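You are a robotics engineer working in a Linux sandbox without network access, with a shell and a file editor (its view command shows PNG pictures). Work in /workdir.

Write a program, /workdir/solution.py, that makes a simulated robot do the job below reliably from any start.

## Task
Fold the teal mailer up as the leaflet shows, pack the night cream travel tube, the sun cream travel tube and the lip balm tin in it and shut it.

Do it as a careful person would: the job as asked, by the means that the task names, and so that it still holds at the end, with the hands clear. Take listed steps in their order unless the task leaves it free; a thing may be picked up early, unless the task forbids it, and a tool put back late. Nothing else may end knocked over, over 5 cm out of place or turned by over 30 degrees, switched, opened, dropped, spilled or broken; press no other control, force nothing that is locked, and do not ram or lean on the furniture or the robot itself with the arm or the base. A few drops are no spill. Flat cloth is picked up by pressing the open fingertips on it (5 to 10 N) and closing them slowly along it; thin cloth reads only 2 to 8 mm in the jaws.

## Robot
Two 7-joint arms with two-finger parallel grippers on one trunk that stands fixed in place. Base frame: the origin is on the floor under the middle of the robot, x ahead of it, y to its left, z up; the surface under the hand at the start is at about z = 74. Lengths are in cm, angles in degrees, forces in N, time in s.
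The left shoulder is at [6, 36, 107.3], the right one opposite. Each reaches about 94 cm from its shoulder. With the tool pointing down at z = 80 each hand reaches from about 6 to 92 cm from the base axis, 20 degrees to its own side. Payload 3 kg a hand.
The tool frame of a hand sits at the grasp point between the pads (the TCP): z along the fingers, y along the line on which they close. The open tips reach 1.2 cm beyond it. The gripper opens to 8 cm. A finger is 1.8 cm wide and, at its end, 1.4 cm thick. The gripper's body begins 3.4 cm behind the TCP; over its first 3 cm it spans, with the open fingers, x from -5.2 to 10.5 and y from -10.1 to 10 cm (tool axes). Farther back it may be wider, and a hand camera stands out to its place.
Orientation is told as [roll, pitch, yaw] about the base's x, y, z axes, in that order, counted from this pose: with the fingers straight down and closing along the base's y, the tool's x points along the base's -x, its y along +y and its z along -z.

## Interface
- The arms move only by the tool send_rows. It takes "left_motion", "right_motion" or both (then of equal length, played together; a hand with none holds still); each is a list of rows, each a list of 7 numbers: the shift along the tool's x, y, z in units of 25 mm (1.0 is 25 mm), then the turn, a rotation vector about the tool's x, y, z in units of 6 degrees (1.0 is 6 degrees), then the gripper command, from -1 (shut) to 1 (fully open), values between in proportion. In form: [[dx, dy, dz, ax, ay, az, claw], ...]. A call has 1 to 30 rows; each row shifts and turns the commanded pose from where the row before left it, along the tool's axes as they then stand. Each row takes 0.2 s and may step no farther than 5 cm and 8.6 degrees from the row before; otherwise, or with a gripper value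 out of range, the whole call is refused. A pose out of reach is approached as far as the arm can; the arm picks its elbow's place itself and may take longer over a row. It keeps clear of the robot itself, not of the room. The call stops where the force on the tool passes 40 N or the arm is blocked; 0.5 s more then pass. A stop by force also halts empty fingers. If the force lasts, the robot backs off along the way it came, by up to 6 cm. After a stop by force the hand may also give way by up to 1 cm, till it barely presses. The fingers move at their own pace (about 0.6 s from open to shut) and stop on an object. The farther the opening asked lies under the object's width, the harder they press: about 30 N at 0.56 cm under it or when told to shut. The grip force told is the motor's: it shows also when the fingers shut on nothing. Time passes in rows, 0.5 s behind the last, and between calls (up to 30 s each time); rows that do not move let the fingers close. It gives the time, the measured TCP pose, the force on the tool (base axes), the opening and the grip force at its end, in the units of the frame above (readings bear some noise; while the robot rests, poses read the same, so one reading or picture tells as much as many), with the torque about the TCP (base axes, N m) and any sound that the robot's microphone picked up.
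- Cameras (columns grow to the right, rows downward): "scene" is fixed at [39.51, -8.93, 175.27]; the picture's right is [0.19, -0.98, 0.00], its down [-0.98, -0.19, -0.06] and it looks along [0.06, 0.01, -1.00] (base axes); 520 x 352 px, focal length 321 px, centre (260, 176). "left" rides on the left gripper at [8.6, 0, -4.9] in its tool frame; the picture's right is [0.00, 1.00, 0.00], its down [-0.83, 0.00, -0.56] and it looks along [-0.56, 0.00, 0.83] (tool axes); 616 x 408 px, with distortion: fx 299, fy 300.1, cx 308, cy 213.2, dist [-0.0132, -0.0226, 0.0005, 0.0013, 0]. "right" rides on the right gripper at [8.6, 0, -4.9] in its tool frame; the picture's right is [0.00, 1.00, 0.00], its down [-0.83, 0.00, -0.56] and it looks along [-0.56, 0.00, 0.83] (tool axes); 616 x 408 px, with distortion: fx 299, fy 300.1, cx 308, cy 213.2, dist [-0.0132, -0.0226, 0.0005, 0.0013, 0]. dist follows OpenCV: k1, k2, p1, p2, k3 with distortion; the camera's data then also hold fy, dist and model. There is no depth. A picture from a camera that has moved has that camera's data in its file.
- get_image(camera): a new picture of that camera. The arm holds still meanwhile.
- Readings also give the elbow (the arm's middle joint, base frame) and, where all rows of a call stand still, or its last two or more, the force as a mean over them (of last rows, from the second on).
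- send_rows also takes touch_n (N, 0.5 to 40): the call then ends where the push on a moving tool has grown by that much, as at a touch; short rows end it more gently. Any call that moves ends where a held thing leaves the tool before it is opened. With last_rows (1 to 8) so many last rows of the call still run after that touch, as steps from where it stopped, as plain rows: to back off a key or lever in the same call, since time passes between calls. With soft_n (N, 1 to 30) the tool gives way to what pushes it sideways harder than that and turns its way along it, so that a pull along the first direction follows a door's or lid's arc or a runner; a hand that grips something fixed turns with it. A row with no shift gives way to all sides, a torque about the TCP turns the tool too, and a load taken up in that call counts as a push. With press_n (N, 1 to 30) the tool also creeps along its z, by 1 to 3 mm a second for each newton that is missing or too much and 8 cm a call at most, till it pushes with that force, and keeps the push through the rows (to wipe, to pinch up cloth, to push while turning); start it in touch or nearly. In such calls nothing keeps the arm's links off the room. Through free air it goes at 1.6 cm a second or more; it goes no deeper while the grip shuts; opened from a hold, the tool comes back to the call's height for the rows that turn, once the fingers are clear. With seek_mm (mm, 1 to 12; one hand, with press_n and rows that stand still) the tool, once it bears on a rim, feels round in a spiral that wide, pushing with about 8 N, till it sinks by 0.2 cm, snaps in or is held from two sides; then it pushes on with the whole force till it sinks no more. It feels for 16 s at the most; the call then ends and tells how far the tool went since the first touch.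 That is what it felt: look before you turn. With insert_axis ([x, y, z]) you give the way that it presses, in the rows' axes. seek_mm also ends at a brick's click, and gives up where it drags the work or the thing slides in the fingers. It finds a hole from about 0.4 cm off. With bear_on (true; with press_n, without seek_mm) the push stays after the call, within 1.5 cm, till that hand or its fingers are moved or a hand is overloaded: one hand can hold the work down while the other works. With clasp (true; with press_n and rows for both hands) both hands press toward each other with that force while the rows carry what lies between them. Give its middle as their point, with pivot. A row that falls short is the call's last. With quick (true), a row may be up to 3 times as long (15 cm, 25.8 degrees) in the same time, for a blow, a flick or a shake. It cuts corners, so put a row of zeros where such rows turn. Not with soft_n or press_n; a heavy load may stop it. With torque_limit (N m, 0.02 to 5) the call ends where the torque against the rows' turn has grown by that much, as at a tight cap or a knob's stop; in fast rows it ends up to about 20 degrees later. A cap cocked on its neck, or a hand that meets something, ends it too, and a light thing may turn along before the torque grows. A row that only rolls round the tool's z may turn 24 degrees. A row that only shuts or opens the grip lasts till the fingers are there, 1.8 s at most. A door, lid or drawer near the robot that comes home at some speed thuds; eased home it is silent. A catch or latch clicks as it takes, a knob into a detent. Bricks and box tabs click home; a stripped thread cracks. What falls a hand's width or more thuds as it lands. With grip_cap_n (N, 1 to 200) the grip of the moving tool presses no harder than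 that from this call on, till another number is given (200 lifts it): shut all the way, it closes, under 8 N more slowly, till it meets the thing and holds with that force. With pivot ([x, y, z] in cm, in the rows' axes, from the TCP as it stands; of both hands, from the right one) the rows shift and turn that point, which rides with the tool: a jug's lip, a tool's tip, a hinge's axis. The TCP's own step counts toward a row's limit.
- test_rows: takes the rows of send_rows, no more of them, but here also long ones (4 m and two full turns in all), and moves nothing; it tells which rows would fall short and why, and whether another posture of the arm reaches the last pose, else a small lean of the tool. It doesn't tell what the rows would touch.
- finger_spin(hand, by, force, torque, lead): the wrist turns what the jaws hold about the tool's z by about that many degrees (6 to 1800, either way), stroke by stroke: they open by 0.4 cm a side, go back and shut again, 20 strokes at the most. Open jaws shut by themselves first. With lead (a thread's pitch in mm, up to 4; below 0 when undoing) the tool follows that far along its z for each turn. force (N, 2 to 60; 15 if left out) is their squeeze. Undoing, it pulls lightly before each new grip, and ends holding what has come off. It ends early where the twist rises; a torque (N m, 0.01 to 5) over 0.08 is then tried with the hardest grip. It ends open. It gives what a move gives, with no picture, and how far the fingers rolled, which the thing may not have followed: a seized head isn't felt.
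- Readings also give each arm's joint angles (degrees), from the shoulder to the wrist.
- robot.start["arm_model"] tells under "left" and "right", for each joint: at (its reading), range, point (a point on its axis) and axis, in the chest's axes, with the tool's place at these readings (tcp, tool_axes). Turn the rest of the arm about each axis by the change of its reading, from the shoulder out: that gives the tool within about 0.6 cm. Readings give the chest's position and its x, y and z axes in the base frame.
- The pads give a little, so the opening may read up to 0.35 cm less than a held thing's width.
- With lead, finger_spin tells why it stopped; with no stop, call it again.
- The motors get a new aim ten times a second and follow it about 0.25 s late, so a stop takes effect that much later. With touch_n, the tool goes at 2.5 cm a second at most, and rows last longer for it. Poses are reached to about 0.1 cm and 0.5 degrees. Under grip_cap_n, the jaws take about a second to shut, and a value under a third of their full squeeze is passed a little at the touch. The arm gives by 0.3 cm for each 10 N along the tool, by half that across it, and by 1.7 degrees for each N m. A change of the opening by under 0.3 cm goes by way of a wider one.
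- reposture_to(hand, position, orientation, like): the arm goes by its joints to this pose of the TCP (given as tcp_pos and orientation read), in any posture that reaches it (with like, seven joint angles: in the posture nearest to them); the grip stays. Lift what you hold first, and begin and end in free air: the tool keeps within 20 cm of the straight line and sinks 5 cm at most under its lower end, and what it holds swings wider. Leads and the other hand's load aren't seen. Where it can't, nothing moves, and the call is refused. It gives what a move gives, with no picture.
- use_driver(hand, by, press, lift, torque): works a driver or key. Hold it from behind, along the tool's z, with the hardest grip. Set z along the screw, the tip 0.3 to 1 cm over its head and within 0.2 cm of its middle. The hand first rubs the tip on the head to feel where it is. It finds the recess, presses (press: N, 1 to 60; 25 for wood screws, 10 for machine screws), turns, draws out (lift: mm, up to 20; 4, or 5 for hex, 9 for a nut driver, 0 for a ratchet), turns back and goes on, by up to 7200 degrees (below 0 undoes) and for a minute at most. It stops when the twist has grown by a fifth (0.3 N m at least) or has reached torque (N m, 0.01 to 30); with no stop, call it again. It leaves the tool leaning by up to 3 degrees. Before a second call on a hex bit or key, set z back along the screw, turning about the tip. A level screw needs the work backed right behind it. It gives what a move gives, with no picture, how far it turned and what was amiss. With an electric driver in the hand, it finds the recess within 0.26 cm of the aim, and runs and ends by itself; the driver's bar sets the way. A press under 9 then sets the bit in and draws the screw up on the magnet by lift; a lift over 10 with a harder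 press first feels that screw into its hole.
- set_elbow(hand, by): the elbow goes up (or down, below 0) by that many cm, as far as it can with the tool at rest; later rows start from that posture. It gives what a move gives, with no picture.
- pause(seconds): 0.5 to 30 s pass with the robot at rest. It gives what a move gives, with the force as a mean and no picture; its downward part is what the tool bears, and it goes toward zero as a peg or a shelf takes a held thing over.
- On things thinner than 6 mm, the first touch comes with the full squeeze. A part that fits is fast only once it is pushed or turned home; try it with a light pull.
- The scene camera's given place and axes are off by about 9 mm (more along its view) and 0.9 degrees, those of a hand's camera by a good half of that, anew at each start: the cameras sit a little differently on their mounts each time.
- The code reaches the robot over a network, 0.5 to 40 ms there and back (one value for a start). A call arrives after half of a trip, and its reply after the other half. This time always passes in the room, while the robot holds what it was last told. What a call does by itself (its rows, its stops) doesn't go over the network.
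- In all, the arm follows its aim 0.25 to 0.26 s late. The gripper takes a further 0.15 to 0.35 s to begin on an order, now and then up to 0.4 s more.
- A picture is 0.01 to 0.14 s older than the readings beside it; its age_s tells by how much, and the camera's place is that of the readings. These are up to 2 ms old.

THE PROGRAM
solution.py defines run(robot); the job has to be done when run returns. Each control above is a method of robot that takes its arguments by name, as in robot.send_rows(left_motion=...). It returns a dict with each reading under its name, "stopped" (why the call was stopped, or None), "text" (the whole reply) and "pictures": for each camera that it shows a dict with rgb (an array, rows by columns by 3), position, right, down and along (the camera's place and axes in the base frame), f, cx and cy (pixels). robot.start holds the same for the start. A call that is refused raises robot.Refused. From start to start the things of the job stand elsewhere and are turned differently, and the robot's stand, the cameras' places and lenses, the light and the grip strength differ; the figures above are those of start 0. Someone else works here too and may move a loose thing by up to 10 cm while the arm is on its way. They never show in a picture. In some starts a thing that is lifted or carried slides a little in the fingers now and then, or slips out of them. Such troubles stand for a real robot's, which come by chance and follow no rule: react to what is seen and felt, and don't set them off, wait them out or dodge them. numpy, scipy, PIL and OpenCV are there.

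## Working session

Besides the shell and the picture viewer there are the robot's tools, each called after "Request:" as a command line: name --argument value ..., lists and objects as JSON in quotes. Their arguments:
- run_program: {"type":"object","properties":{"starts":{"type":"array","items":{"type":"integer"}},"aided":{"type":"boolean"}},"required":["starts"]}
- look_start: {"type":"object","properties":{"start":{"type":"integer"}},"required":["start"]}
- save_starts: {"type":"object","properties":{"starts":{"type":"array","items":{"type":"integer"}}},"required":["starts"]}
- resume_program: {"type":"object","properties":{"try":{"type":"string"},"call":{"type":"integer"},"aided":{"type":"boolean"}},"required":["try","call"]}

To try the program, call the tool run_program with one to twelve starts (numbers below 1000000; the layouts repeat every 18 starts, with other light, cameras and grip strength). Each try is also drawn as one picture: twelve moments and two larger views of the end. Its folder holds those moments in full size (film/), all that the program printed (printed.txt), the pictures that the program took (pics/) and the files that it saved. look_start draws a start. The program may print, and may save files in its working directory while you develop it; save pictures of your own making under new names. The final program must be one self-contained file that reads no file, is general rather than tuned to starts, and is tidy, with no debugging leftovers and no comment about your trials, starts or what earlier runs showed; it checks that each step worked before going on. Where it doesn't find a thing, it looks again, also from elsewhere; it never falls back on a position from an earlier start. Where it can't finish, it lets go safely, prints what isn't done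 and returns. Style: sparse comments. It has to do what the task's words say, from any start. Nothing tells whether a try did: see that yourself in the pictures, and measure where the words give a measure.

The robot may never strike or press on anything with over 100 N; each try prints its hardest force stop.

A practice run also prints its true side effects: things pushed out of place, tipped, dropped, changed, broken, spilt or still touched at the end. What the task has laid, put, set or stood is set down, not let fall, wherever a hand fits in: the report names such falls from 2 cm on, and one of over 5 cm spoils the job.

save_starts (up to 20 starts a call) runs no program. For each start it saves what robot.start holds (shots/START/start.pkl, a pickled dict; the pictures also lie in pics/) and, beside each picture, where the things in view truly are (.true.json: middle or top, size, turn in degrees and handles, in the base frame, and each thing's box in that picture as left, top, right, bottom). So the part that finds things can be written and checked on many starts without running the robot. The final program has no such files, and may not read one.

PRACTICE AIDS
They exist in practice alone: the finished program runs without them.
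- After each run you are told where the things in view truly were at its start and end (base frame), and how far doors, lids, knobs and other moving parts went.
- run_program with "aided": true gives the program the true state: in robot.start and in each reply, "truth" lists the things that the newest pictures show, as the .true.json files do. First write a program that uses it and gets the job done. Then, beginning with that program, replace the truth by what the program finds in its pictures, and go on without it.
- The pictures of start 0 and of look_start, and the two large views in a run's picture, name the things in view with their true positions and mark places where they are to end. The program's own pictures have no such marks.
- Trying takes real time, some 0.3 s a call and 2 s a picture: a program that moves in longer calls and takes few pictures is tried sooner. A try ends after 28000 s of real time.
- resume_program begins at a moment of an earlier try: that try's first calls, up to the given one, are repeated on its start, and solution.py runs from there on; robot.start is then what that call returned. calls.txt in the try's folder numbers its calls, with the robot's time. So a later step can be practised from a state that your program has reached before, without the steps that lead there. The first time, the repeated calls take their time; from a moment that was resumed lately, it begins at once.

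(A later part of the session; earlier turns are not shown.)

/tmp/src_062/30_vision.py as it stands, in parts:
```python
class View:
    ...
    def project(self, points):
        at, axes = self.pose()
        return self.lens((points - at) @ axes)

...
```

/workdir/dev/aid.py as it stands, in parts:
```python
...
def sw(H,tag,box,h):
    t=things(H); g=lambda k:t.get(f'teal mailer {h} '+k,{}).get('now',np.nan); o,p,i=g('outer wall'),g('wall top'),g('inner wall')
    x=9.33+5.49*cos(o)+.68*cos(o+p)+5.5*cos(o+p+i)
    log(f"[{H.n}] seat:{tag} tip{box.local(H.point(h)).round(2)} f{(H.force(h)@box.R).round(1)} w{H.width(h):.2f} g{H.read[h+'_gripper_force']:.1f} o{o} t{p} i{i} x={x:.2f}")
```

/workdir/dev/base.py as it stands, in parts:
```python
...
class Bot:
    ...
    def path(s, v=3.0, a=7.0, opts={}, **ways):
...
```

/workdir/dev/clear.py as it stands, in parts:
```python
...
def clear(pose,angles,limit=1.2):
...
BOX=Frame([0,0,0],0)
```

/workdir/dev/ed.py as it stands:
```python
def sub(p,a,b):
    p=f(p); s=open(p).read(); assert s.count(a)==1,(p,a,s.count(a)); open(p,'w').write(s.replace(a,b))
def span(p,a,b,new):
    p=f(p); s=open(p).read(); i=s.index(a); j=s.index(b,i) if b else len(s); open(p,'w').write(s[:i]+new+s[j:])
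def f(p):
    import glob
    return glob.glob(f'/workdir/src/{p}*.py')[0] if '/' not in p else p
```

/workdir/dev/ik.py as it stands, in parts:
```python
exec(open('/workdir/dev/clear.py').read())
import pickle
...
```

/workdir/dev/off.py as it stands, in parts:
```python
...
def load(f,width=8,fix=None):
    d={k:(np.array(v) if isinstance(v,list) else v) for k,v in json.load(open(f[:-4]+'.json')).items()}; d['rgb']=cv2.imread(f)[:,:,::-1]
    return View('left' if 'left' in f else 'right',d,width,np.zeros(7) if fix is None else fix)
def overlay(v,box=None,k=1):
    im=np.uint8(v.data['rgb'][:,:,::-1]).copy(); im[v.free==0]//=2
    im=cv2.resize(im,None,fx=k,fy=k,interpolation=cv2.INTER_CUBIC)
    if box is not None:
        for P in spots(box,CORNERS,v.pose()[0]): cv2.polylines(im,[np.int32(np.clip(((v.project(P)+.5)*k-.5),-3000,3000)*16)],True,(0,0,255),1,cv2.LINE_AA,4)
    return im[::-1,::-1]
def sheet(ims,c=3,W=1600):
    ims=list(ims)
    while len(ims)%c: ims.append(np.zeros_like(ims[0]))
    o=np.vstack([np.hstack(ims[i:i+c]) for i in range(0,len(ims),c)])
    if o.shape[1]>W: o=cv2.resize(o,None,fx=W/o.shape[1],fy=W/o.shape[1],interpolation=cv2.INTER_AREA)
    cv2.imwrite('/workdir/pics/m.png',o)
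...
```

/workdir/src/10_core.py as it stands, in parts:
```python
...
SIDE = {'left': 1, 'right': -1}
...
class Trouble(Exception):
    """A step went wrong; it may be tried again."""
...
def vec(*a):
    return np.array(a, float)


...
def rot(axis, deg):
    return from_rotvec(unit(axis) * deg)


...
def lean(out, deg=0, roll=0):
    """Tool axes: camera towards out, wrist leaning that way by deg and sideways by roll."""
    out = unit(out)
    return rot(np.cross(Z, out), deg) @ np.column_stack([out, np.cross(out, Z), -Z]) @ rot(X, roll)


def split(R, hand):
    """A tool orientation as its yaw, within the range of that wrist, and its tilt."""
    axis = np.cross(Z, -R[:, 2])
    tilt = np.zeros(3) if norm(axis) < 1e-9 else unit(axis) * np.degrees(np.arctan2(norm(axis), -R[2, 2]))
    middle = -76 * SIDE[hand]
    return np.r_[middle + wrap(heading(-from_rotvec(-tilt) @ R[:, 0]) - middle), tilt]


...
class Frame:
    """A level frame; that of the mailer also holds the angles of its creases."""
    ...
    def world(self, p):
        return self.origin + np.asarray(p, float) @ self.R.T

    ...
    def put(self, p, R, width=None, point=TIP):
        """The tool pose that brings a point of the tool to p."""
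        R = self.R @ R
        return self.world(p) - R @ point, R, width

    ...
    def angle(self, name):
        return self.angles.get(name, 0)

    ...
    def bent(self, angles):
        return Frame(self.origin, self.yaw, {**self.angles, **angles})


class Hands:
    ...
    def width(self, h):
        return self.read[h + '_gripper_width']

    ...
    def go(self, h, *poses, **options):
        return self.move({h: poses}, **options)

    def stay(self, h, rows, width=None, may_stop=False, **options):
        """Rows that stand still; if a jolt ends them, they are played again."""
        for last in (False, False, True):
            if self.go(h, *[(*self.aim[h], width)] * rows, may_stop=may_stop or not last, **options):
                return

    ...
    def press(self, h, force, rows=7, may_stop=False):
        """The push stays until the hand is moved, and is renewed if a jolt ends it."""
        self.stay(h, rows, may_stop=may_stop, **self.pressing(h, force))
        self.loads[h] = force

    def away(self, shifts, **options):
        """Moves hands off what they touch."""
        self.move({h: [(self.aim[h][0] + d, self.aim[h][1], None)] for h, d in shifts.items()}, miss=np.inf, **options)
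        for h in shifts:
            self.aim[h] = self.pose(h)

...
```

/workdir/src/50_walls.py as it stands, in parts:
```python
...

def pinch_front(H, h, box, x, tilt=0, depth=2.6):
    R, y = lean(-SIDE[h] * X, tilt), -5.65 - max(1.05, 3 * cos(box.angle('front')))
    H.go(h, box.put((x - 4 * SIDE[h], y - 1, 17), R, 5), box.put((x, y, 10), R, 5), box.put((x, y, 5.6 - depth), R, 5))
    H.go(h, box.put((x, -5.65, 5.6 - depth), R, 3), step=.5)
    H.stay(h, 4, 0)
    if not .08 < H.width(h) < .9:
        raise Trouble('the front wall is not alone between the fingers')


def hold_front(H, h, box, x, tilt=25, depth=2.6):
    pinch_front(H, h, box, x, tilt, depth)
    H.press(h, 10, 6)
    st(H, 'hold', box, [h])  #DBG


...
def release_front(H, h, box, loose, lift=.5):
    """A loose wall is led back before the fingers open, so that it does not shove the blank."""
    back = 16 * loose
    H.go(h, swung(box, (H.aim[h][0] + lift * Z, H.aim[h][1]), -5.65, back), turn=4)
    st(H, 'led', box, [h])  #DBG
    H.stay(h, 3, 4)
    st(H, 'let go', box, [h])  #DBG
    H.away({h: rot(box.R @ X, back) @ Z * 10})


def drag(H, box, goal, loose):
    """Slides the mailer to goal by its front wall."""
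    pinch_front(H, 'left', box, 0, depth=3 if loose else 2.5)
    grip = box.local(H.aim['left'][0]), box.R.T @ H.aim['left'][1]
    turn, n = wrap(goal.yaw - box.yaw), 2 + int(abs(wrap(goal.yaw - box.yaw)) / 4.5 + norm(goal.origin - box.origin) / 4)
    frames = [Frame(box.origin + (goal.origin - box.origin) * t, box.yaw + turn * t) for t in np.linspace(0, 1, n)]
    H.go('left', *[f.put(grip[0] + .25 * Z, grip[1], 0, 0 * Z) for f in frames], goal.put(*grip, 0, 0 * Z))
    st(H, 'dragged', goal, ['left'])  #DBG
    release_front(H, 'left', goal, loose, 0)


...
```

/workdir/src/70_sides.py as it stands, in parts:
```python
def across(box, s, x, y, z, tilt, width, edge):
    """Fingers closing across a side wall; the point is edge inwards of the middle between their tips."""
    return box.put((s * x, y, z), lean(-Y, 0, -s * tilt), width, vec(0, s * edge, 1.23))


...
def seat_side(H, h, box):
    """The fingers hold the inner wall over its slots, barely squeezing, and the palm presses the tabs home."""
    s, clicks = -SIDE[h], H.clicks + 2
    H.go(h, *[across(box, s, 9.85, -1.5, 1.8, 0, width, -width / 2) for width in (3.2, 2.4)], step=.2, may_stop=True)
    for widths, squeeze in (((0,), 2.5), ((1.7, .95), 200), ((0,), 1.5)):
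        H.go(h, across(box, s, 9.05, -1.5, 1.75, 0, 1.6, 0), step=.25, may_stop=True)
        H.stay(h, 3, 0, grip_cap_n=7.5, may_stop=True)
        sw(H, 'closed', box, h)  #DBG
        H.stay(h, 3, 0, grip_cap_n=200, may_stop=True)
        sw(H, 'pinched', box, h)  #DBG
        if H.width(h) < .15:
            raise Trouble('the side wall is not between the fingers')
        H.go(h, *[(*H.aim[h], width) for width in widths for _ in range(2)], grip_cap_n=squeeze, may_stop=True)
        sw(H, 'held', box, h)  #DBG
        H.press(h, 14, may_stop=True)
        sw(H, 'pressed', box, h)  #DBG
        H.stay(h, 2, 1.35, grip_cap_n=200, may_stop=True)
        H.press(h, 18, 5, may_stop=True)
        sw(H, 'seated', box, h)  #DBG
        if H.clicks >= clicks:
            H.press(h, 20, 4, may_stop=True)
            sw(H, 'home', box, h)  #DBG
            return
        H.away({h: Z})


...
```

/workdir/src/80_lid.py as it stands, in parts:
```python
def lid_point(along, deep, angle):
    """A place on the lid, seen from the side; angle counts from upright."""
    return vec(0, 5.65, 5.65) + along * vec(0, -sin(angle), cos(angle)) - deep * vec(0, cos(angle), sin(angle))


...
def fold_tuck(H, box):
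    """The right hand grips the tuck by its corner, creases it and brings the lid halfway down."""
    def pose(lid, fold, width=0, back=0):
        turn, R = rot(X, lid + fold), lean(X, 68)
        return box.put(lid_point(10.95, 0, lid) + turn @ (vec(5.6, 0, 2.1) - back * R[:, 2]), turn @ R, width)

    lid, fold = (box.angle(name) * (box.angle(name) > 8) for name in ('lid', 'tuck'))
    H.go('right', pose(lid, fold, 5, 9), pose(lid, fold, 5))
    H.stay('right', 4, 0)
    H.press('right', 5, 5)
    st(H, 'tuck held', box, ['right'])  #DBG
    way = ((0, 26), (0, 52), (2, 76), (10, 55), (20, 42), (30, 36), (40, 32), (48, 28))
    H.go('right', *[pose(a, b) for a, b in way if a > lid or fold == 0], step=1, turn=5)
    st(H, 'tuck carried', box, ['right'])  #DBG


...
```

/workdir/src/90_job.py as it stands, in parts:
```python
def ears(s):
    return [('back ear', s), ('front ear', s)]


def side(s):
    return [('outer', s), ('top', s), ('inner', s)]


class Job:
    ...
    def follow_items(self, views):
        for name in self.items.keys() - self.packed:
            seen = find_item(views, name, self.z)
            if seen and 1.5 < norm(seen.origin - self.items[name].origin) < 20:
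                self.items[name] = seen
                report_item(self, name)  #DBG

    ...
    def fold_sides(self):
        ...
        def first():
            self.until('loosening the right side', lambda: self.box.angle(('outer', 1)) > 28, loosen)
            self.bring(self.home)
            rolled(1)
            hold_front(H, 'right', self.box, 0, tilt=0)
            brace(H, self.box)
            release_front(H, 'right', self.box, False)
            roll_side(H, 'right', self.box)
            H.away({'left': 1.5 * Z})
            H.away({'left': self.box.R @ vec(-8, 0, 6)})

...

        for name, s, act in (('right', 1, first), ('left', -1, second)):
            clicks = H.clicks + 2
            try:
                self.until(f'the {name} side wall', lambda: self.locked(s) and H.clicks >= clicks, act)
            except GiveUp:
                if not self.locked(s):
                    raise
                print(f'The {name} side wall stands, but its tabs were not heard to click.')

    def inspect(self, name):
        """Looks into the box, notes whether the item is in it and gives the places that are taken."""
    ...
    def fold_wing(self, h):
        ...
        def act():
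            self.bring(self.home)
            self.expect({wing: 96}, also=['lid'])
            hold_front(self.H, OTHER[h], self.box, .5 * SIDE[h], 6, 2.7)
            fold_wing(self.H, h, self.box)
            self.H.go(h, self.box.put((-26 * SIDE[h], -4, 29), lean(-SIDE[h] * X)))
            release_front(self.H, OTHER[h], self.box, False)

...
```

```bash
cd /workdir && python3 -c "
from PIL import Image
a=Image.open('runs/067_start20/pics/110_left.png'); b=Image.open('runs/067_start20/film/10_154s.png'); print(b.size)
im=Image.new('RGB',(a.width+b.width,max(a.height,b.height))); im.paste(a,(0,0)); im.paste(b,(a.width,0)); im.save('pics/m.png')"; for s in 35 32; do dev/L 067 $s 'dragged|led|let go|look' 170 | sed -n '1,22p' | grep -B2 -A1 'let go' | head -24; done
```

```text
(640, 400)
[132] dragged l:[0. -5.6 2.8] f[-0.5 -0.6 2.3] w0.25 M[49.6, 1.9, 74.1],-155.0,0 F=89
[133] led l:[0. -6.3 2.6] f[0.1 1.6 1.] w0.25 M[49.6, 1.8, 74.2],-155.0,0 F=73
[134] let go l:[0. -6.3 2.7] f[-0.1 0. 0.3] w4.03 M[49.3, 2.5, 74.2],-155.0,0 F=58
[139] look [48.8 4.] -155.0 fit0.84 mis0.009 err[-0.1 -0.] 0.0 F=64/58
--
[165] dragged l:[-0.1 -5.8 2.8] f[-1.5 -1.3 7.6] w0.21 M[53.8, 0.2, 74.1],-90.0,0 F=90 B=63
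[166] led l:[0. -6.5 2.7] f[-2.7 -1.4 8.7] w0.21 M[53.9, 0.2, 74.2],-90.0,0 F=73 B=63
[167] let go l:[0. -6.5 2.7] f[-0.1 0.3 -0.5] w4.05 M[55.6, 0.2, 74.1],-90.0,0 F=67 B=63
[172] look [55.6 0.1] -89.9 fit0.99 mis0.003 err[0. -0.1] 0.1 B=63/nan F=67/nan L=1/nan
[183] led r:[5.2 -6.6 3.2] f[0.1 0.5 0.5] w0.26 M[55.5, 0.3, 74.3],-90.0,1 F=73 B=58 lfe=91 lbe=86
[184] let go r:[5.2 -6.6 3.2] f[-1. 0.4 0.7] w3.98 M[55.5, 0.3, 74.1],-90.0,0 F=67 B=59 lfe=91 lbe=86
[188] look [55.5 0.2] -89.8 fit0.96 mis0.005 err[0. -0.1] 0.2 lbe=75/86 lfe=75/91 F=68/nan B=58/nan
[123] dragged l:[0.1 -5.4 2.9] f[-0.4 -0.2 3.3] w0.25 M[55.0, 1.8, 74.2],-155.0,0 F=90
[124] led l:[0.1 -6.1 2.8] f[1.3 -1.6 6.2] w0.25 M[55.1, 1.7, 74.2],-155.0,0 F=74
[125] let go l:[0.1 -6.1 2.8] f[0.3 -0.1 -0.4] w3.97 M[55.0, 1.7, 74.2],-155.0,0 F=68
[130] look [55.1 1.9] -155.5 fit0.96 mis0.004 err[0.1 0.2] -0.5 F=70/68
--
[156] dragged l:[0.1 -5.8 2.9] f[-0.1 -0.6 1.7] w0.30 M[54.2, -0.2, 74.2],-90.0,0 F=89 B=65
[157] led l:[-0. -6.7 2.8] f[1.1 -1.1 5.3] w0.30 M[54.2, 0.0, 74.1],-90.0,0 F=74 B=64
[158] let go l:[-0.1 -6.7 2.8] f[-0.1 0.2 0.6] w3.95 M[53.7, 0.1, 74.1],-89.0,0 F=62 B=64
[163] look [53.7 0.3] -89.1 fit0.98 mis0.004 err[0. 0.2] -0.1 B=63/nan F=63/nan L=2/nan
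[174] led r:[5.3 -6.5 3.2] f[0.5 0.5 -0.3] w0.29 M[53.7, 0.0, 74.2],-89.0,1 F=73 B=59 lfe=92 lbe=85
[175] let go r:[5.4 -6.6 3.1] f[-0.8 -0.8 0.2] w3.97 M[53.6, 0.0, 74.1],-89.0,0 F=68 B=60 lfe=92 lbe=85
[179] look [53.7 0.1] -89.1 fit0.97 mis0.005 err[0.1 0.1] -0.1 lbe=75/85 lfe=75/92 F=68/nan B=59/nan
```

View /workdir/pics/m.png

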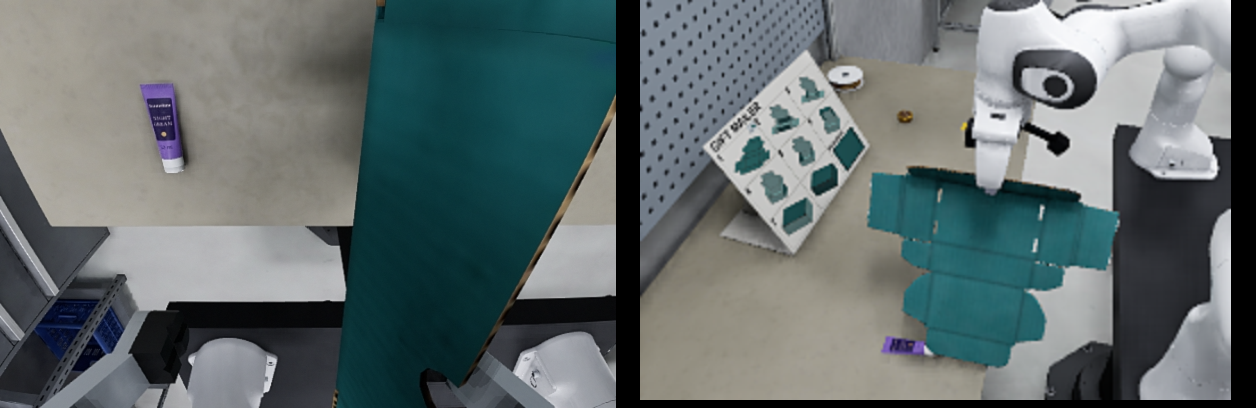

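```bash
cd /workdir && for d in runs/067_start*; do echo -n "$d "; sed -n '/== the left wing/,$p' $d/log.txt | grep -E 'look|tuck held' | sed -E 's/look \[[^]]*\] [-0-9.]+//; s/ F=.*//; s/ f\[[^]]*\]//' | tr '\n' '|' | cut -c1-420; echo; done; ls dev; ls runs/067_start32/pics | tail -30 | tr '\n' ' '
```

```text
runs/067_start20 
runs/067_start26 [368]  fit0.70 mis0.017 err[0.  0.1] 0.2 lw=93/97 L=7/nan|[386]  fit0.70 mis0.019 err[0.  0.1] 0.4 rw=92/96 L=7/nan|[389] tuck held r:[ 5.6  5.7 18.5] w0.28 M[53.8, 0.4, 74.2],-92.0,0|[410]  fit0.76 mis0.017 err[-0.1  0.1] -0.3 L=117/nan T=90/nan|

runs/067_start32 [358]  fit0.71 mis0.017 err[0.  0.3] -0.3 lw=96/97 L=7/nan|[376]  fit0.70 mis0.023 err[0.  0.2] -0.2 rw=87/95 L=9/nan|[386]  fit0.63 mis0.026 err[0.1 0.4] 0.1 rw=85/95 L=9/nan|[389] tuck held r:[ 5.5  3.9 17.7] w0.00 M[54.4, 1.7, 74.1],-85.0,0|[405]  fit0.66 mis0.018 err[0.  0.3] 0.0 L=9/-1 T=-28/-23|[408] tuck held r:[ 5.4  3.6 17.6] w0.00 M[53.0, -0.3, 74.1],-83.0,0|[424]  fit0.65 mis0.033 err[-0.   0.4] 1.2 L=31/2

runs/067_start35 [374]  fit0.81 mis0.012 err[ 0.1 -0. ] -0.1 lw=97/95 L=0/nan|[392]  fit0.74 mis0.013 err[ 0. -0.] -0.1 rw=93/96 L=3/nan|[402]  fit0.77 mis0.013 err[0. 0.] 0.2 rw=93/96 L=3/nan|[405] tuck held r:[ 5.5  5.5 18.6] w0.26 M[53.8, -0.1, 74.1],-89.0,0|[426]  fit0.92 mis0.011 err[-0.1  0.1] -0.6 L=91/nan T=83/nan|

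runs/067_start36 [332]  fit0.79 mis0.011 err[0.1 0.2] 0.3 lw=94/95 L=4/nan|[350]  fit0.67 mis0.017 err[0.2 0.2] 0.5 rw=92/95 L=4/nan|[353] tuck held r:[ 5.1  5.7 18.8] w0.27 M[54.5, 0.6, 74.2],-90.0,0|[374]  fit0.85 mis0.017 err[-0.1  0.2] -0.2 L=109/nan T=87/nan|

runs/067_start37 [320]  fit0.70 mis0.017 err[0.1 0.2] 0.5 lw=94/95 L=7/nan|[338]  fit0.59 mis0.030 err[0.  0.2] 0.1 rw=87/96 L=11/nan|[341] tuck held r:[ 5.4  3.2 18.4] w0.27 M[54.3, 0.3, 74.2],-90.0,0|[362]  fit0.61 mis0.028 err[-0.2  0.3] 0.1 L=116/nan T=83/nan|

runs/067_start39 [322]  fit0.83 mis0.009 err[0.2 0.3] 0.6 lw=98/96 L=0/nan|[340]  fit0.83 mis0.011 err[0.2 0.3] -0.1 rw=93/95 L=1/nan|[343] tuck held r:[ 5.5  5.7 18.9] w0.23 M[54.9, 0.5, 74.2],-88.0,0|[364]  fit0.89 mis0.013 err[0.  0.3] -0.1 L=86/nan T=92/nan|

runs/067_start42 [350]  fit0.79 mis0.011 err[0.1 0.1] -0.1 lw=94/95 L=3/nan|[368]  fit0.75 mis0.012 err[0.1 0.2] -0.2 rw=92/95 L=3/nan|[371] tuck held r:[ 5.5  5.7 18.5] w0.25 M[54.0, 0.4, 74.1],-91.0,0|[392]  fit0.84 mis0.011 err[-0.1  0.1] 0.4 L=108/nan T=90/nan|

runs/067_start45 [336]  fit0.62 mis0.019 err[-0. -0.] -0.4 lw=92/95 L=8/nan|[354]  fit0.59 mis0.023 err[ 0. -0.] -0.5 rw=89/95 L=8/nan|[357] tuck held r:[ 5.4  6.  18.6] w0.28 M[53.6, 0.0, 74.1],-90.0,0|[378]  fit0.58 mis0.025 err[-0.3  0. ] -0.4 L=118/nan T=83/nan|

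runs/067_start46 [364]  fit0.82 mis0.011 err[0.  0.2] 0.2 lw=100/95 L=1/nan|[382]  fit0.77 mis0.014 err[0.1 0.2] 0.2 rw=91/95 L=1/nan|[385] tuck held r:[ 5.6  5.8 18.6] w0.28 M[54.1, 0.6, 74.2],-90.0,0|[406]  fit0.87 mis0.012 err[-0.2  0.2] -0.1 L=88/nan T=87/nan|

runs/067_start47 [351]  fit0.81 mis0.012 err[0.2 0. ] 0.4 lw=96/95 L=3/nan|[369]  fit0.78 mis0.012 err[0.2 0.1] -0.2 rw=91/96 L=3/nan|[372] tuck held r:[ 5.6  5.9 18.6] w0.27 M[55.0, -0.1, 74.2],-90.0,0|[393]  fit0.86 mis0.013 err[-0.1  0. ] 0.3 L=109/90 T=87/nan|

runs/067_start48 [313]  fit0.76 mis0.012 err[0.2 0.2] -0.2 lw=97/96 L=2/nan|[331]  fit0.66 mis0.015 err[0.3 0.3] -0.1 rw=91/95 L=3/nan|[334] tuck held r:[ 5.3  6.  18.7] w0.27 M[54.4, 0.5, 74.2],-91.0,0|[355]  fit0.86 mis0.015 err[-0.   0.4] -0.3 L=106/nan T=90/nan|

L
aid.py
b
base.py
cal1.py
carry.py
clear.py
common.py
ed.py
fix.pkl
ik.py
l
lib.py
m
mock.py
off.py
plan.py
sol_lid.py
src_ctx5
t.py
t1.py
t_lid_end.py
t_probe.py
tabs.pkl
384_left.json 384_left.png 386_left.json 386_left.png 387_right.json 387_right.png 405_left.json 405_left.png 406_right.json 406_right.png 424_left.json 424_left.png 425_right.json 425_right.png 435_left.json 435_left.png 436_right.json 436_right.png 455_left.json 455_left.png 456_right.json 456_right.png 475_left.json 475_left.png 476_right.json 476_right.png 495_left.json 495_left.png 496_right.json 496_right.png 
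```

```bash
cd /workdir && cat dev/off.py; cat runs/067_start37/pics/$(ls runs/067_start37/pics | grep json | tail -1) | head -c 900; echo; ls runs/067_start37/pics | grep png | tail -6; tail -5 runs/067_start37/calls.txt
```

```text
import glob,json,pickle,time,os,sys
for f in sorted(glob.glob('/workdir/src/*.py')): exec(open(f).read())
np.set_printoptions(precision=2, suppress=True, linewidth=200)
def log(*a): print(*a)
def load(f,width=8,fix=None):
    d={k:(np.array(v) if isinstance(v,list) else v) for k,v in json.load(open(f[:-4]+'.json')).items()}; d['rgb']=cv2.imread(f)[:,:,::-1]
    return View('left' if 'left' in f else 'right',d,width,np.zeros(7) if fix is None else fix)
def overlay(v,box=None,k=1):
    im=np.uint8(v.data['rgb'][:,:,::-1]).copy(); im[v.free==0]//=2
    im=cv2.resize(im,None,fx=k,fy=k,interpolation=cv2.INTER_CUBIC)
    if box is not None:
        for P in spots(box,CORNERS,v.pose()[0]): cv2.polylines(im,[np.int32(np.clip(((v.project(P)+.5)*k-.5),-3000,3000)*16)],True,(0,0,255),1,cv2.LINE_AA,4)
    return im[::-1,::-1]
def sheet(ims,c=3,W=1600):
    ims=list(ims)
    while len(ims)%c: ims.append(np.zeros_like(ims[0]))
    o=np.vstack([np.hstack(ims[i:i+c]) for i in range(0,len(ims),c)])
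    if o.shape[1]>W: o=cv2.resize(o,None,fx=W/o.shape[1],fy=W/o.shape[1],interpolation=cv2.INTER_AREA)
    cv2.imwrite('/workdir/pics/m.png',o)
def truth(k):
    T={}
    for f in glob.glob(f'/workdir/shots/{k}/pics/*.true.json'):
        t=json.load(open(f)); t=t.get('things',t) if isinstance(t,dict) else t
        for x in t: T[x['name']]=x
    return T
{"position": [52.05, -33.81, 108.84], "right": [-1.0, -0.003, 0.0005], "down": [-0.0021, 0.8277, 0.5611], "along": [-0.0022, 0.5611, -0.8277], "f": 299.0, "cx": 308.0, "cy": 213.2, "fy": 300.1, "dist": [-0.0132, -0.0226, 0.0005, 0.0013, 0], "model": "radial", "age_s": 0.029}
366_left.png
367_right.png
385_left.png
386_right.png
411_left.png
412_right.png
358 721.3 s send_rows
359 725.5 s send_rows
360 727.8 s reposture_to
361 727.8 s get_image
362 727.9 s get_image
```

```bash
cd /workdir && cat > dev/late.py <<'EOF'
exec(open('/workdir/dev/off.py').read())
def case(run,k):
    S=pickle.load(open(f'/workdir/runs/{run}/state.pkl','rb')); L=S['looks'][-k]
    P=sorted(glob.glob(f'/workdir/runs/{run}/pics/*t.png'),key=lambda f:int(os.path.basename(f).split('_')[0]))
    fs=P[len(P)-2*k:len(P)-2*k+2]
    V=[load(f,8,S['fixes']['left' if 'left' in f else 'right']) for f in fs]
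    return V,Frame(L['origin'],L['yaw'],L['angles']),L
def masked(v,box,k=2):
    im=overlay(v,box,k)[::-1,::-1].copy()
    cs=cv2.findContours(cv2.resize(v.solid,None,fx=k,fy=k,interpolation=cv2.INTER_NEAREST),cv2.RETR_EXTERNAL,cv2.CHAIN_APPROX_NONE)[0]
    cv2.drawContours(im,cs,-1,(0,255,255),1)
    c=v.project(box.world((0,2,5)))*k; x,y=int(np.clip(c[0]-300,0,616*k-600)),int(np.clip(c[1]-240,0,408*k-480))
    return im[y:y+480,x:x+600][::-1,::-1]
if __name__=='__main__':
    ims=[]
    for k in (2,1):
        V,b,L=case('067_start37',k); print({n:round(a) for n,a in b.angles.items()}); ims+=[masked(v,b) for v in V]
    sheet(ims,2)
EOF
python3 dev/late.py
```

```text
{'front': 91, 'back': 84, 'lid': 11, ('back ear', -1): 89, ('front ear', -1): 89, ('back ear', 1): 89, ('front ear', 1): 88, ('outer', 1): 90, ('top', 1): 89, ('inner', 1): 89, ('outer', -1): 92, ('top', -1): 89, ('inner', -1): 89, ('wing', -1): 94, ('wing', 1): 87}
{'front': 91, 'back': 84, 'lid': 116, ('back ear', -1): 89, ('front ear', -1): 89, ('back ear', 1): 89, ('front ear', 1): 88, ('outer', 1): 90, ('top', 1): 89, ('inner', 1): 89, ('outer', -1): 92, ('top', -1): 89, ('inner', -1): 89, ('wing', -1): 94, ('wing', 1): 87, 'tuck': 83}
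```

View /workdir/pics/m.png

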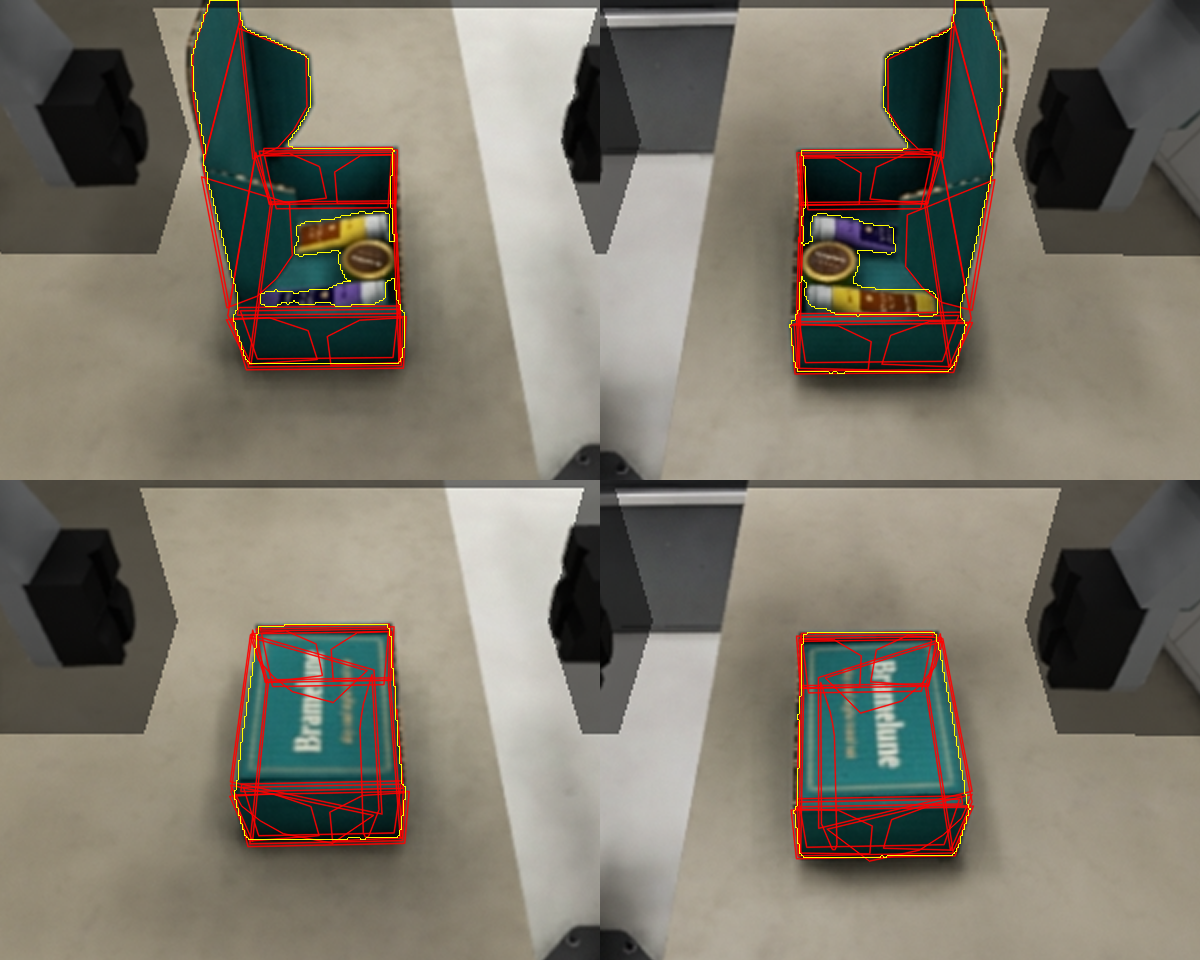

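```bash
cd /workdir && dev/L 067 32 'touch|drawn|braced|rolled|seat:|heard|led|let go' 200 | sed -n '/touch/,$p' | head -18; for d in runs/067_start*; do echo -n "$d "; grep -E 'drawn|braced|seat:(pressed|seated|home)|heard' $d/log.txt | awk '/drawn|braced/{match($0,/B=[0-9]+/); printf " %s",substr($0,RSTART+2,RLENGTH-2); next} /heard/{printf " CLICK"; next} {printf " %s",$(NF-2)}'; echo; done; dev/L 067 35 '' 200 | grep -A3 -B5 '(199)'; for d in runs/067_start*; do grep -E 'caught' $d/log.txt | sed -E 's/.*F=/F=/' | tr '\n' '|'; echo; done
```

```text
[220] touch l:[-8. 6.5 5.4] f[-0.4 -0.1 5.2] w6.76 M[53.8, -0.1, 74.1],-89.0,0 F=89 B=61 lfe=92 rfe=94 lbe=85 ro=42
[221] drawn l:[-8. 5.5 5.5] f[0.3 0.4 7.7] w6.79 M[53.8, -0.1, 74.1],-89.0,0 F=89 B=71 lfe=92 rfe=94 lbe=85 ro=42
[222] drawn l:[-8.1 4.7 5.4] f[-0.7 0.5 5.5] w6.79 M[53.8, -0.1, 74.1],-89.0,0 F=89 B=80 lfe=92 rfe=94 lbe=82 ro=42 lw=-2
[223] drawn l:[-8.1 4. 5.3] f[-2.1 1.2 4.7] w6.80 M[53.8, -0.1, 74.1],-89.0,0 F=89 B=87 lfe=92 rfe=94 lbe=82 ro=42 lw=-4
[224] drawn l:[-8.2 3.3 5.2] f[-0.1 4.7 6.1] w6.72 M[53.8, -0.1, 74.1],-89.0,0 F=89 B=92 lfe=92 rfe=94 lbe=80 rbe=88 lw=-2
[225] drawn l:[-8.1 3.3 5.2] f[-1.1 2.2 7.2] w6.73 M[53.7, -0.1, 74.1],-89.0,0 F=89 B=92 lfe=92 rfe=94 lbe=81 rbe=88 lw=-2
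[226] braced l:[-8.1 3.3 5.1] f[-2.4 1. 16.6] w6.77 M[53.7, -0.1, 74.1],-89.0,0 F=90 B=91 lfe=92 rfe=94 lbe=83 rbe=87 lw=-2
[227] led r:[-0.1 -5.8 2.8] f[-0.4 0.8 -3.6] w0.25 M[53.7, -0.2, 74.2],-89.0,0 F=90 B=91 lfe=92 rfe=94 lbe=83 rbe=87 lw=-2
[228] let go r:[-0.1 -5.7 3.] f[0.2 -0.8 0.1] w4.04 M[52.9, -0.6, 74.4],-92.0,2 F=92 B=88 lfe=94 rfe=94 lbe=72 rbe=85 lo=2
[232] rolled l:[-7.8 -0.2 6.] f[0.2 -1.6 14.4] w6.77 r:[7.8 -1.6 2.1] f[4.8 0.8 3.8] w4.07 M[52.9, -0.4, 74.1],-92.0,0 F=92 lfe=93 rfe=94 lbe=72 rbe=90 ro=90 rt=70 ri=71
[235] seat:closed tip[8.99 -1.34 1.91] f[1.8 1.2 0.6] w1.34 g4.7 o89.7 t70.5 i103.8 x=8.14
[236] seat:pinched tip[8.99 -1.32 1.91] f[-0.3 0.9 3.5] w0.90 g31.3 o90.0 t68.2 i111.8 x=8.70
[237] seat:held tip[8.99 -1.32 1.91] f[0.6 0.3 3.1] w0.95 g4.7 o90.0 t68.1 i111.8 x=8.69
[238] seat:pressed tip[8.97 -1.33 1.29] f[3.8 -3.9 14.3] w0.97 g3.9 o90.0 t72.8 i107.0 x=8.66
 (240) heard: click, click
[240] seat:seated tip[8.85 -1.27 1.22] f[0.9 -5.2 17.8] w1.37 g0.1 o90.4 t79.7 i99.4 x=8.57
[241] seat:home tip[8.83 -1.26 1.19] f[1.3 -5.8 19.3] w1.37 g0.0 o90.5 t82.1 i97.1 x=8.58
[259] rolled l:[-7.4 -1.4 1.8] f[0.6 -0.2 1.] w4.00 r:[5.3 -5.7 3.5] f[1.9 -0.1 9.6] w0.30 M[52.9, 0.1, 74.1],-90.0,0 F=90 lfe=92 rfe=90 lbe=90 rbe=89 lo=90 lt=89 li=53 ro=90 rt=82 ri=97
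runs/067_start20 
runs/067_start26  70 80 88 92 91 91 CLICK t80.5 t87.8 t87.9 CLICK t82.1 t89.3 t89.7
runs/067_start32  71 80 87 92 92 91 t72.8 CLICK t79.7 t82.1 CLICK t81.7 t89.2 t89.2
runs/067_start35  70 80 88 92 91 90 CLICK t79.8 t87.5 t88.6 CLICK t82.8 t89.5 t89.5
runs/067_start36  70 79 89 92 92 92 CLICK t83.4 t89.3 t89.5 CLICK t82.9 t89.1 t89.3
runs/067_start37  71 80 89 92 91 91 CLICK t81.8 t87.4 t88.1 CLICK t81.5 t88.6 t88.8
runs/067_start39  71 79 87 92 91 90 CLICK t82.2 t89.4 t89.5 CLICK t83.7 t89.0 t89.0
runs/067_start42  71 80 88 92 92 91 CLICK t82.5 t89.3 t89.5 CLICK t83.9 t89.4 t89.7
runs/067_start45  71 79 88 92 91 90 t75.3 t71.5 t69.5 t69.6 CLICK t82.2 t89.1 t89.2 CLICK t82.1 t89.1 t89.1
runs/067_start46  69 77 86 92 92 91 t74.3 t73.6 CLICK t83.1 t89.0 t89.3 t72.2 t72.0 t69.7 t69.4 CLICK t80.4 t89.0 t89.2
runs/067_start47  69 78 86 92 92 91 CLICK t82.5 t89.9 t89.9 CLICK t82.6 t89.8 t89.8
runs/067_start48  71 80 88 92 91 90 CLICK t80.2 t88.5 t89.0 CLICK t82.7 t89.5 t89.6
[188] look [55.5 0.2] -89.8 fit0.96 mis0.005 err[0. -0.1] 0.2 lbe=75/86 lfe=75/91 F=68/nan B=58/nan
== the right ears t=374
[192] hold l:[-5.4 -5.6 3.2] f[0.5 -2.1 13.2] w0.28 M[55.5, 0.4, 74.2],-90.0,0 F=90 B=60 lfe=91 lbe=86
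[195] back ear r:[8.5 2.3 9.1] f[-0.4 -0.1 -0.6] w2.59 M[55.6, 0.4, 74.2],-90.0,0 F=90 B=59 lfe=91 lbe=86 rbe=87
[197] front ear r:[11.8 -2.6 10.1] f[-0.4 0. 0.] w0.00 M[55.6, 0.4, 74.2],-90.0,0 F=90 B=59 lfe=91 rfe=94 lbe=86 rbe=87
 (199) stopped in row 4 (left hand): FORCE at 40 N
!! trouble stopped in row 4 (left hand): FORCE a
[199] trouble l:[-5.4 -6.2 3.1] f[0.7 -1.7 3.8] w0.28 r:[21.6 -2.5 17.8] f[1. -0.8 -0.4] w0.00 M[55.4, 0.3, 74.2],-91.0,0 F=80 B=59 lfe=91 rfe=94 lbe=86 rbe=87
[213] look [55.5 0.5] -91.1 fit0.95 mis0.005 err[0. 0.] -0.1 rbe=75/87 rfe=75/94 F=68/nan B=60/nan

F=90 B=58 lfe=90 rfe=90 lbe=86 ro=9 rt=7 ri=6|F=89 B=86 lfe=91 rfe=90 rbe=90 lo=9 lt=8 li=7 ro=90 rt=86 ri=93|
F=90 B=61 lfe=92 rfe=94 lbe=84 ro=11 rt=6 ri=5|F=90 B=84 lfe=92 rfe=90 rbe=89 lo=10 lt=7 li=7 ro=90 rt=82 ri=97|
F=90 B=61 lfe=91 rfe=94 lbe=86 ro=9 rt=7 ri=6|F=89 B=89 lfe=91 rfe=90 rbe=90 lo=12 lt=10 li=9 ro=90 rt=87 ri=92|
F=89 B=60 lfe=93 rfe=93 lbe=85 ro=10 rt=6 ri=5|F=90 B=91 lfe=93 rfe=90 rbe=90 lo=10 lt=6 li=5 ro=90 rt=89 ri=90|
F=89 B=61 lfe=91 rfe=93 lbe=85 ro=10 rt=6 ri=5|F=90 B=84 lfe=91 rfe=90 rbe=89 lo=10 lt=7 li=6 ro=90 rt=87 ri=92|
F=89 B=60 lfe=92 rfe=91 lbe=84 ro=9 rt=6 ri=6|F=89 B=90 lfe=92 rbe=90 lo=10 lt=6 li=5 ro=90 rt=89 ri=90|
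F=89 B=60 lfe=92 rfe=93 lbe=87 ro=10 rt=5 ri=4|F=90 B=91 lfe=91 rfe=90 rbe=90 lo=9 lt=7 li=6 ro=90 rt=90 ri=90|
F=90 B=60 lfe=93 rfe=92 lbe=85 ro=10 rt=6 ri=5|F=90 B=84 lfe=87 rfe=90 rbe=89 lo=10 lt=6 li=5 ro=90 rt=88 ri=91|
F=89 B=60 lfe=93 rfe=93 lbe=85 ro=10 rt=6 ri=6|F=89 B=91 lfe=90 rfe=90 rbe=90 lo=10 lt=6 li=5 ro=90 rt=88 ri=91|
F=90 B=60 lfe=92 rfe=91 lbe=86 ro=10 rt=5 ri=5|F=89 B=89 lfe=90 rfe=90 rbe=90 lo=10 lt=7 li=6 ro=90 rt=90 ri=89|
F=90 B=60 lfe=91 rfe=91 lbe=87 ro=10 rt=7 ri=6|F=89 B=90 lfe=91 rfe=90 rbe=90 lo=10 lt=6 li=5 ro=90 rt=88 ri=92|
```

```bash
cd /workdir && for s in 45 46; do dev/L 067 $s 'rolled|seat:|heard' 170 | sed -E 's/ l:\[[^]]*\] f\[[^]]*\] w[0-9.]+ r/ r/' ; done
```

```text
## 067_start45 378 747.9 s get_image
[195] rolled r:[7.8 -1.5 1.8] f[-0.7 -0.1 2.] w4.04 M[53.5, -0.1, 74.1],-91.0,0 F=90 lfe=95 rfe=92 lbe=83 rbe=90 ro=90 rt=99 ri=44
[198] seat:closed tip[8.95 -1.44 1.97] f[-0.5 -1.5 6.] w1.98 g7.0 o88.8 t86.4 i78.3 x=7.21
[199] seat:pinched tip[9.03 -1.43 2.03] f[2.1 -0.1 5.1] w1.57 g17.5 o90.4 t73.8 i95.7 x=7.67
[200] seat:held tip[9.12 -1.43 1.91] f[1.2 0.9 4.2] w1.61 g3.7 o89.2 t75.1 i95.6 x=7.79
[201] seat:pressed tip[9.04 -1.39 1.31] f[1.5 -2.5 13.] w1.71 g2.7 o89.0 t75.3 i95.5 x=7.80
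[203] seat:seated tip[9.06 -1.34 1.34] f[5.1 -6.4 17.3] w1.51 g6.0 o90.0 t71.5 i101.0 x=7.97
[206] seat:closed tip[9.04 -1.51 1.84] f[0.6 0.2 2.] w1.59 g6.3 o89.7 t74.1 i96.4 x=7.77
[207] seat:pinched tip[9.07 -1.5 1.83] f[1.6 -1.1 0.8] w0.89 g22.1 o90.0 t70.2 i109.9 x=8.70
[208] seat:held tip[9.04 -1.55 1.83] f[1.3 -0. -0.1] w0.94 g9.5 o89.9 t70.8 i109.3 x=8.70
[209] seat:pressed tip[9.01 -1.47 1.33] f[2.3 -4.4 12.8] w1.06 g3.0 o89.8 t69.5 i109.0 x=8.55
[211] seat:seated tip[8.9 -1.33 1.34] f[2.6 -5. 20.1] w1.34 g0.0 o90.2 t69.6 i108.8 x=8.54
[214] seat:closed tip[9.1 -1.48 1.74] f[0.7 -0.6 0.2] w0.93 g7.9 o89.9 t70.3 i109.7 x=8.69
[215] seat:pinched tip[9.11 -1.48 1.73] f[0.4 0.3 0.8] w0.90 g22.3 o89.9 t70.3 i109.7 x=8.69
[216] seat:held tip[9.12 -1.49 1.73] f[-0.1 0.3 0.5] w0.92 g2.9 o89.9 t70.4 i109.6 x=8.69
 (217) heard: click, click
[217] seat:pressed tip[9.08 -1.41 1.23] f[3.5 -3.1 15.9] w0.99 g3.1 o90.2 t82.2 i98.2 x=8.69
[219] seat:seated tip[8.94 -1.37 1.14] f[2. -7.9 18.8] w1.32 g0.0 o90.5 t89.1 i91.3 x=8.69
[220] seat:home tip[8.93 -1.36 1.14] f[3. -7.2 19.7] w1.32 g0.0 o90.5 t89.2 i91.2 x=8.69
[238] rolled r:[5.2 -5.5 3.2] f[1.2 -0.1 9.8] w0.29 M[53.7, 0.0, 74.1],-90.0,0 F=89 lfe=90 rfe=90 lbe=90 rbe=89 lo=90 lt=93 li=50 
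[241] seat:closed tip[-8.92 -1.48 2.01] f[1.1 -1.5 4.9] w1.81 g8.5 o88.9 t81.7 i85.2 x=7.42
[242] seat:pinched tip[-9.25 -1.4 2.05] f[-2.7 -0.6 5.] w0.89 g21.7 o90.1 t70.2 i109.9 x=8.70
[243] seat:held tip[-9.23 -1.44 1.9] f[-3.1 0.1 3.] w0.96 g3.3 o90.1 t78.5 i101.4 x=8.65
 (244) heard: click, click
[244] seat:pressed tip[-9.19 -1.34 1.23] f[-4. -2.5 13.6] w0.97 g3.4 o90.2 t82.1 i97.7 x=8.64
[246] seat:seated tip[-9.1 -1.37 1.14] f[-3.5 -7.5 18.2] w1.35 g0.1 o90.5 t89.1 i90.2 x=8.58
[247] seat:home tip[-9.1 -1.37 1.14] f[-2.1 -5.6 20.5] w1.35 g0.0 o90.5 t89.1 i90.2 x=8.58
## 067_start46 406 802.5 s get_image
[198] rolled r:[7.8 -1.6 2.] f[-0.7 -0.5 1.] w4.01 M[53.8, 0.0, 74.1],-90.0,0 F=91 lfe=95 rfe=92 lbe=89 rbe=90 ro=90 rt=99 ri=44
[201] seat:closed tip[8.87 -1.51 2.04] f[-4.5 -0. 3.1] w2.02 g7.0 o88.8 t87.8 i76.1 x=7.13
[202] seat:pinched tip[9. -1.46 2.15] f[-0.5 -2.5 6.9] w1.55 g17.5 o90.1 t73.9 i96.1 x=7.72
[203] seat:held tip[9.11 -1.48 2.09] f[-0.7 0.9 2.] w1.52 g2.7 o89.1 t74.2 i97.1 x=7.85
[204] seat:pressed tip[9.02 -1.4 1.33] f[1.4 -2.9 15.] w1.65 g2.4 o89.1 t74.3 i97.0 x=7.85
[206] seat:seated tip[9.01 -1.39 1.33] f[4.3 -6.7 18.6] w1.61 g6.2 o89.5 t73.6 i97.8 x=7.86
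[209] seat:closed tip[9.07 -1.47 1.83] f[-1.2 0.6 0.9] w1.52 g6.0 o89.2 t73.4 i98.5 x=7.91
[210] seat:pinched tip[9.27 -1.46 1.78] f[3. -0.3 -0.3] w0.93 g21.6 o90.1 t70.4 i109.7 x=8.70
[211] seat:held tip[9.22 -1.44 1.73] f[2.7 -0.9 0.8] w0.97 g9.4 o90.2 t77.6 i102.7 x=8.69
 (212) heard: click, click
[212] seat:pressed tip[9.14 -1.41 1.21] f[4.2 -5.1 13.3] w1.18 g5.6 o89.5 t83.1 i96.1 x=8.58
[214] seat:seated tip[9.04 -1.42 1.15] f[2.2 -8.1 18.8] w1.31 g0.5 o90.4 t89.0 i91.5 x=8.70
[215] seat:home tip[9.04 -1.41 1.15] f[0.5 -5.4 17.7] w1.31 g0.0 o90.4 t89.3 i91.2 x=8.70
[233] rolled r:[5.1 -5.6 3.] f[-1.1 0.3 7.3] w0.30 M[54.0, 0.0, 74.1],-90.0,0 F=89 lfe=90 rfe=90 lbe=90 rbe=90 lo=90 lt=99 li=45 r
[236] seat:closed tip[-8.83 -1.44 1.79] f[6.2 -3.1 2.2] w2.10 g6.3 o88.8 t88.1 i75.8 x=7.13
[237] seat:pinched tip[-9.08 -1.37 1.92] f[0.1 -1.6 5.9] w1.39 g13.7 o90.1 t71.2 i101.4 x=7.98
[238] seat:held tip[-9.09 -1.37 1.89] f[0.2 -1.7 5.3] w1.45 g3.6 o89.3 t72.5 i100.2 x=7.99
[239] seat:pressed tip[-9.02 -1.24 1.33] f[-1. -3.8 17.9] w1.51 g2.6 o89.3 t72.2 i100.8 x=8.02
[241] seat:seated tip[-8.99 -1.2 1.32] f[-2.2 -5.6 17.8] w1.51 g2.8 o89.5 t72.0 i101.0 x=8.02
[244] seat:closed tip[-9.05 -1.53 1.9] f[-0.6 0.3 0.4] w1.48 g6.4 o89.3 t72.5 i100.1 x=7.98
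[245] seat:pinched tip[-9.15 -1.5 1.91] f[-2.2 -0.8 3.2] w0.91 g21.8 o90.1 t69.9 i110.2 x=8.70
[246] seat:held tip[-9.13 -1.53 1.89] f[-0.7 0.8 0.5] w1.10 g5.8 o89.8 t69.7 i107.3 x=8.41
[247] seat:pressed tip[-9.11 -1.42 1.36] f[-4.1 -1.6 13.9] w1.07 g5.0 o89.8 t69.7 i108.0 x=8.47
[249] seat:seated tip[-9.01 -1.4 1.34] f[-2.8 -7.2 18.3] w1.39 g0.1 o90.4 t69.4 i108.2 x=8.46
[253] seat:closed tip[-9.08 -1.46 1.89] f[-0.1 0.1 0.2] w1.36 g6.0 o89.5 t71.4 i102.0 x=8.06
[254] seat:pinched tip[-9.16 -1.4 1.92] f[-3.1 0.7 2.5] w0.91 g21.5 o90.3 t69.3 i110.7 x=8.69
[255] seat:held tip[-9.14 -1.41 1.89] f[-3.1 0.7 2.] w0.95 g3.5 o90.4 t72.8 i107.2 x=8.68
 (256) heard: click, click
[256] seat:pressed tip[-9.08 -1.39 1.24] f[-5. -3.1 13.2] w1.05 g2.7 o90.4 t80.4 i98.8 x=8.58
[258] seat:seated tip[-9.06 -1.35 1.17] f[-2.6 -6.8 18.9] w1.42 g2.1 o90.2 t89.0 i91.5 x=8.70
[259] seat:home tip[-9.05 -1.35 1.17] f[-2.4 -5.3 18.6] w1.43 g2.2 o90.2 t89.2 i91.3 x=8.70
```

```bash
cd /workdir; cat > /tmp/e.py <<'EOF'
exec(open('dev/ed.py').read())
sub('50',"pinch_front(H, 'left', box, 0, depth=3 if loose else 2.5)","pinch_front(H, 'left', box, -2.6)")
sub('50','''depth=2.6):
    R, y = lean''','''depth=2.6):
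    """Grips the front wall at x, which must be off the thumb notch, as a finger would wedge in that."""
    R, y = lean''')
sub('50',"-5.65, back), turn=4)","-5.65, back), turn=4, may_stop=True)")
sub('90',"hold_front(H, 'right', self.box, 0, tilt=0)","hold_front(H, 'right', self.box, 2.4, tilt=0)")
sub('90',".5 * SIDE[h], 6, 2.7)","1.6 * SIDE[h], 6, 2.7)")
sub('90',"seen and 1.5 <","seen and 3 <")
sub('90','''                print(f'The {name} side wall stands, but its tabs were not heard to click.')
''','''                print(f'The {name} side wall stands, but its tabs were not heard to click.')
        self.box = self.box.bent(dict.fromkeys(['front', 'back', *ears(1), *ears(-1), *side(1), *side(-1)], 89.5))
''')
span('70','    for widths, squeeze in','        H.press(h, 14','''    for squeeze in (2.5, 1.5, 2.5, 1.5):
        H.go(h, across(box, s, 9.05, -1.5, 1.75, 0, 1.6, 0), step=.25, may_stop=True)
        H.stay(h, 3, 0, grip_cap_n=7.5, may_stop=True)
        sw(H, 'closed', box, h)  #DBG
        for _ in range(3):
            H.stay(h, 3, 0, grip_cap_n=200, may_stop=True)
            sw(H, 'pinched', box, h)  #DBG
            if H.width(h) < 1.05:
                break
            H.away({h: .2 * Z}, may_stop=True)
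        if H.width(h) < .15:
            raise Trouble('the side wall is not between the fingers')
        H.stay(h, 2, 0, grip_cap_n=squeeze, may_stop=True)
        sw(H, 'held', box, h)  #DBG
''')
sub('80',"(box.angle(name) * (box.angle(name) > 8) for name in ('lid', 'tuck'))","(box.angle(name) * (abs(box.angle(name)) > 9) for name in ('lid', 'tuck'))")
sub('80','''    H.go('right', pose(lid, fold, 5, 9), pose(lid, fold, 5))
    H.stay('right', 4, 0)
''','''    H.go('right', pose(lid, fold, 6.5, 9), pose(lid, fold, 6.5))
    H.stay('right', 4, 0)
    if not .08 < H.width('right') < .9:
        raise Trouble('the tuck is not between the fingers')
''')
sub('80',"if a > lid or fold == 0]","if a > lid or fold < 20]")
EOF
python3 /tmp/e.py && dev/b && python3 dev/mock.py 2>&1 | tail -2
cat > /tmp/c.py <<'EOF'
exec(open('dev/clear.py').read())
A=dict.fromkeys(['front','back',*ears(1),*ears(-1),*side(1),*side(-1)],89.5)
def pose(lid, fold, width=0, back=0):
    turn, R = rot(X, lid + fold), lean(X, 68)
    return BOX.put(lid_point(10.95, 0, lid) + turn @ (vec(5.6, 0, 2.1) - back * R[:, 2]), turn @ R, width)
for w in (5,6.5):
  for back in (9,4,2,0): print(w,back,clear(pose(0,0,w,back),{**A,('wing',1):95,('wing',-1):95},1.5))
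for x in (.5,1.6): print(x,clear(BOX.put((x,-5.65,2.6),lean(X,6),0),{**A,('wing',1):95},2.5))
EOF
python3 /tmp/c.py
```

```text
the right wing 27
the lid 35
5 9 
5 4 
5 2 
5 0 
6.5 9 
6.5 4 
6.5 2 
6.5 0 
0.5 f+1/front:-2.4 f-1/front:-2.4 body/lid:1.0 cam/top+1:1.0 cam/outer+1:1.2 cam/inner+1:1.2 cam/front:1.3 body/front:1.3 cam/front ear+1:1.4 body/back:1.6 f+1/base:2.2 f-1/base:2.2
1.6 f+1/front:-2.7 f-1/front:-2.7 body/lid:1.0 cam/top+1:1.1 body/front:1.3 cam/outer+1:1.3 cam/inner+1:1.3 cam/front:1.4 cam/front ear+1:1.6 body/back:1.6 body/wing+1:1.7 f+1/base:2.2 f-1/base:2.2 wrist/wing+1:2.4
```

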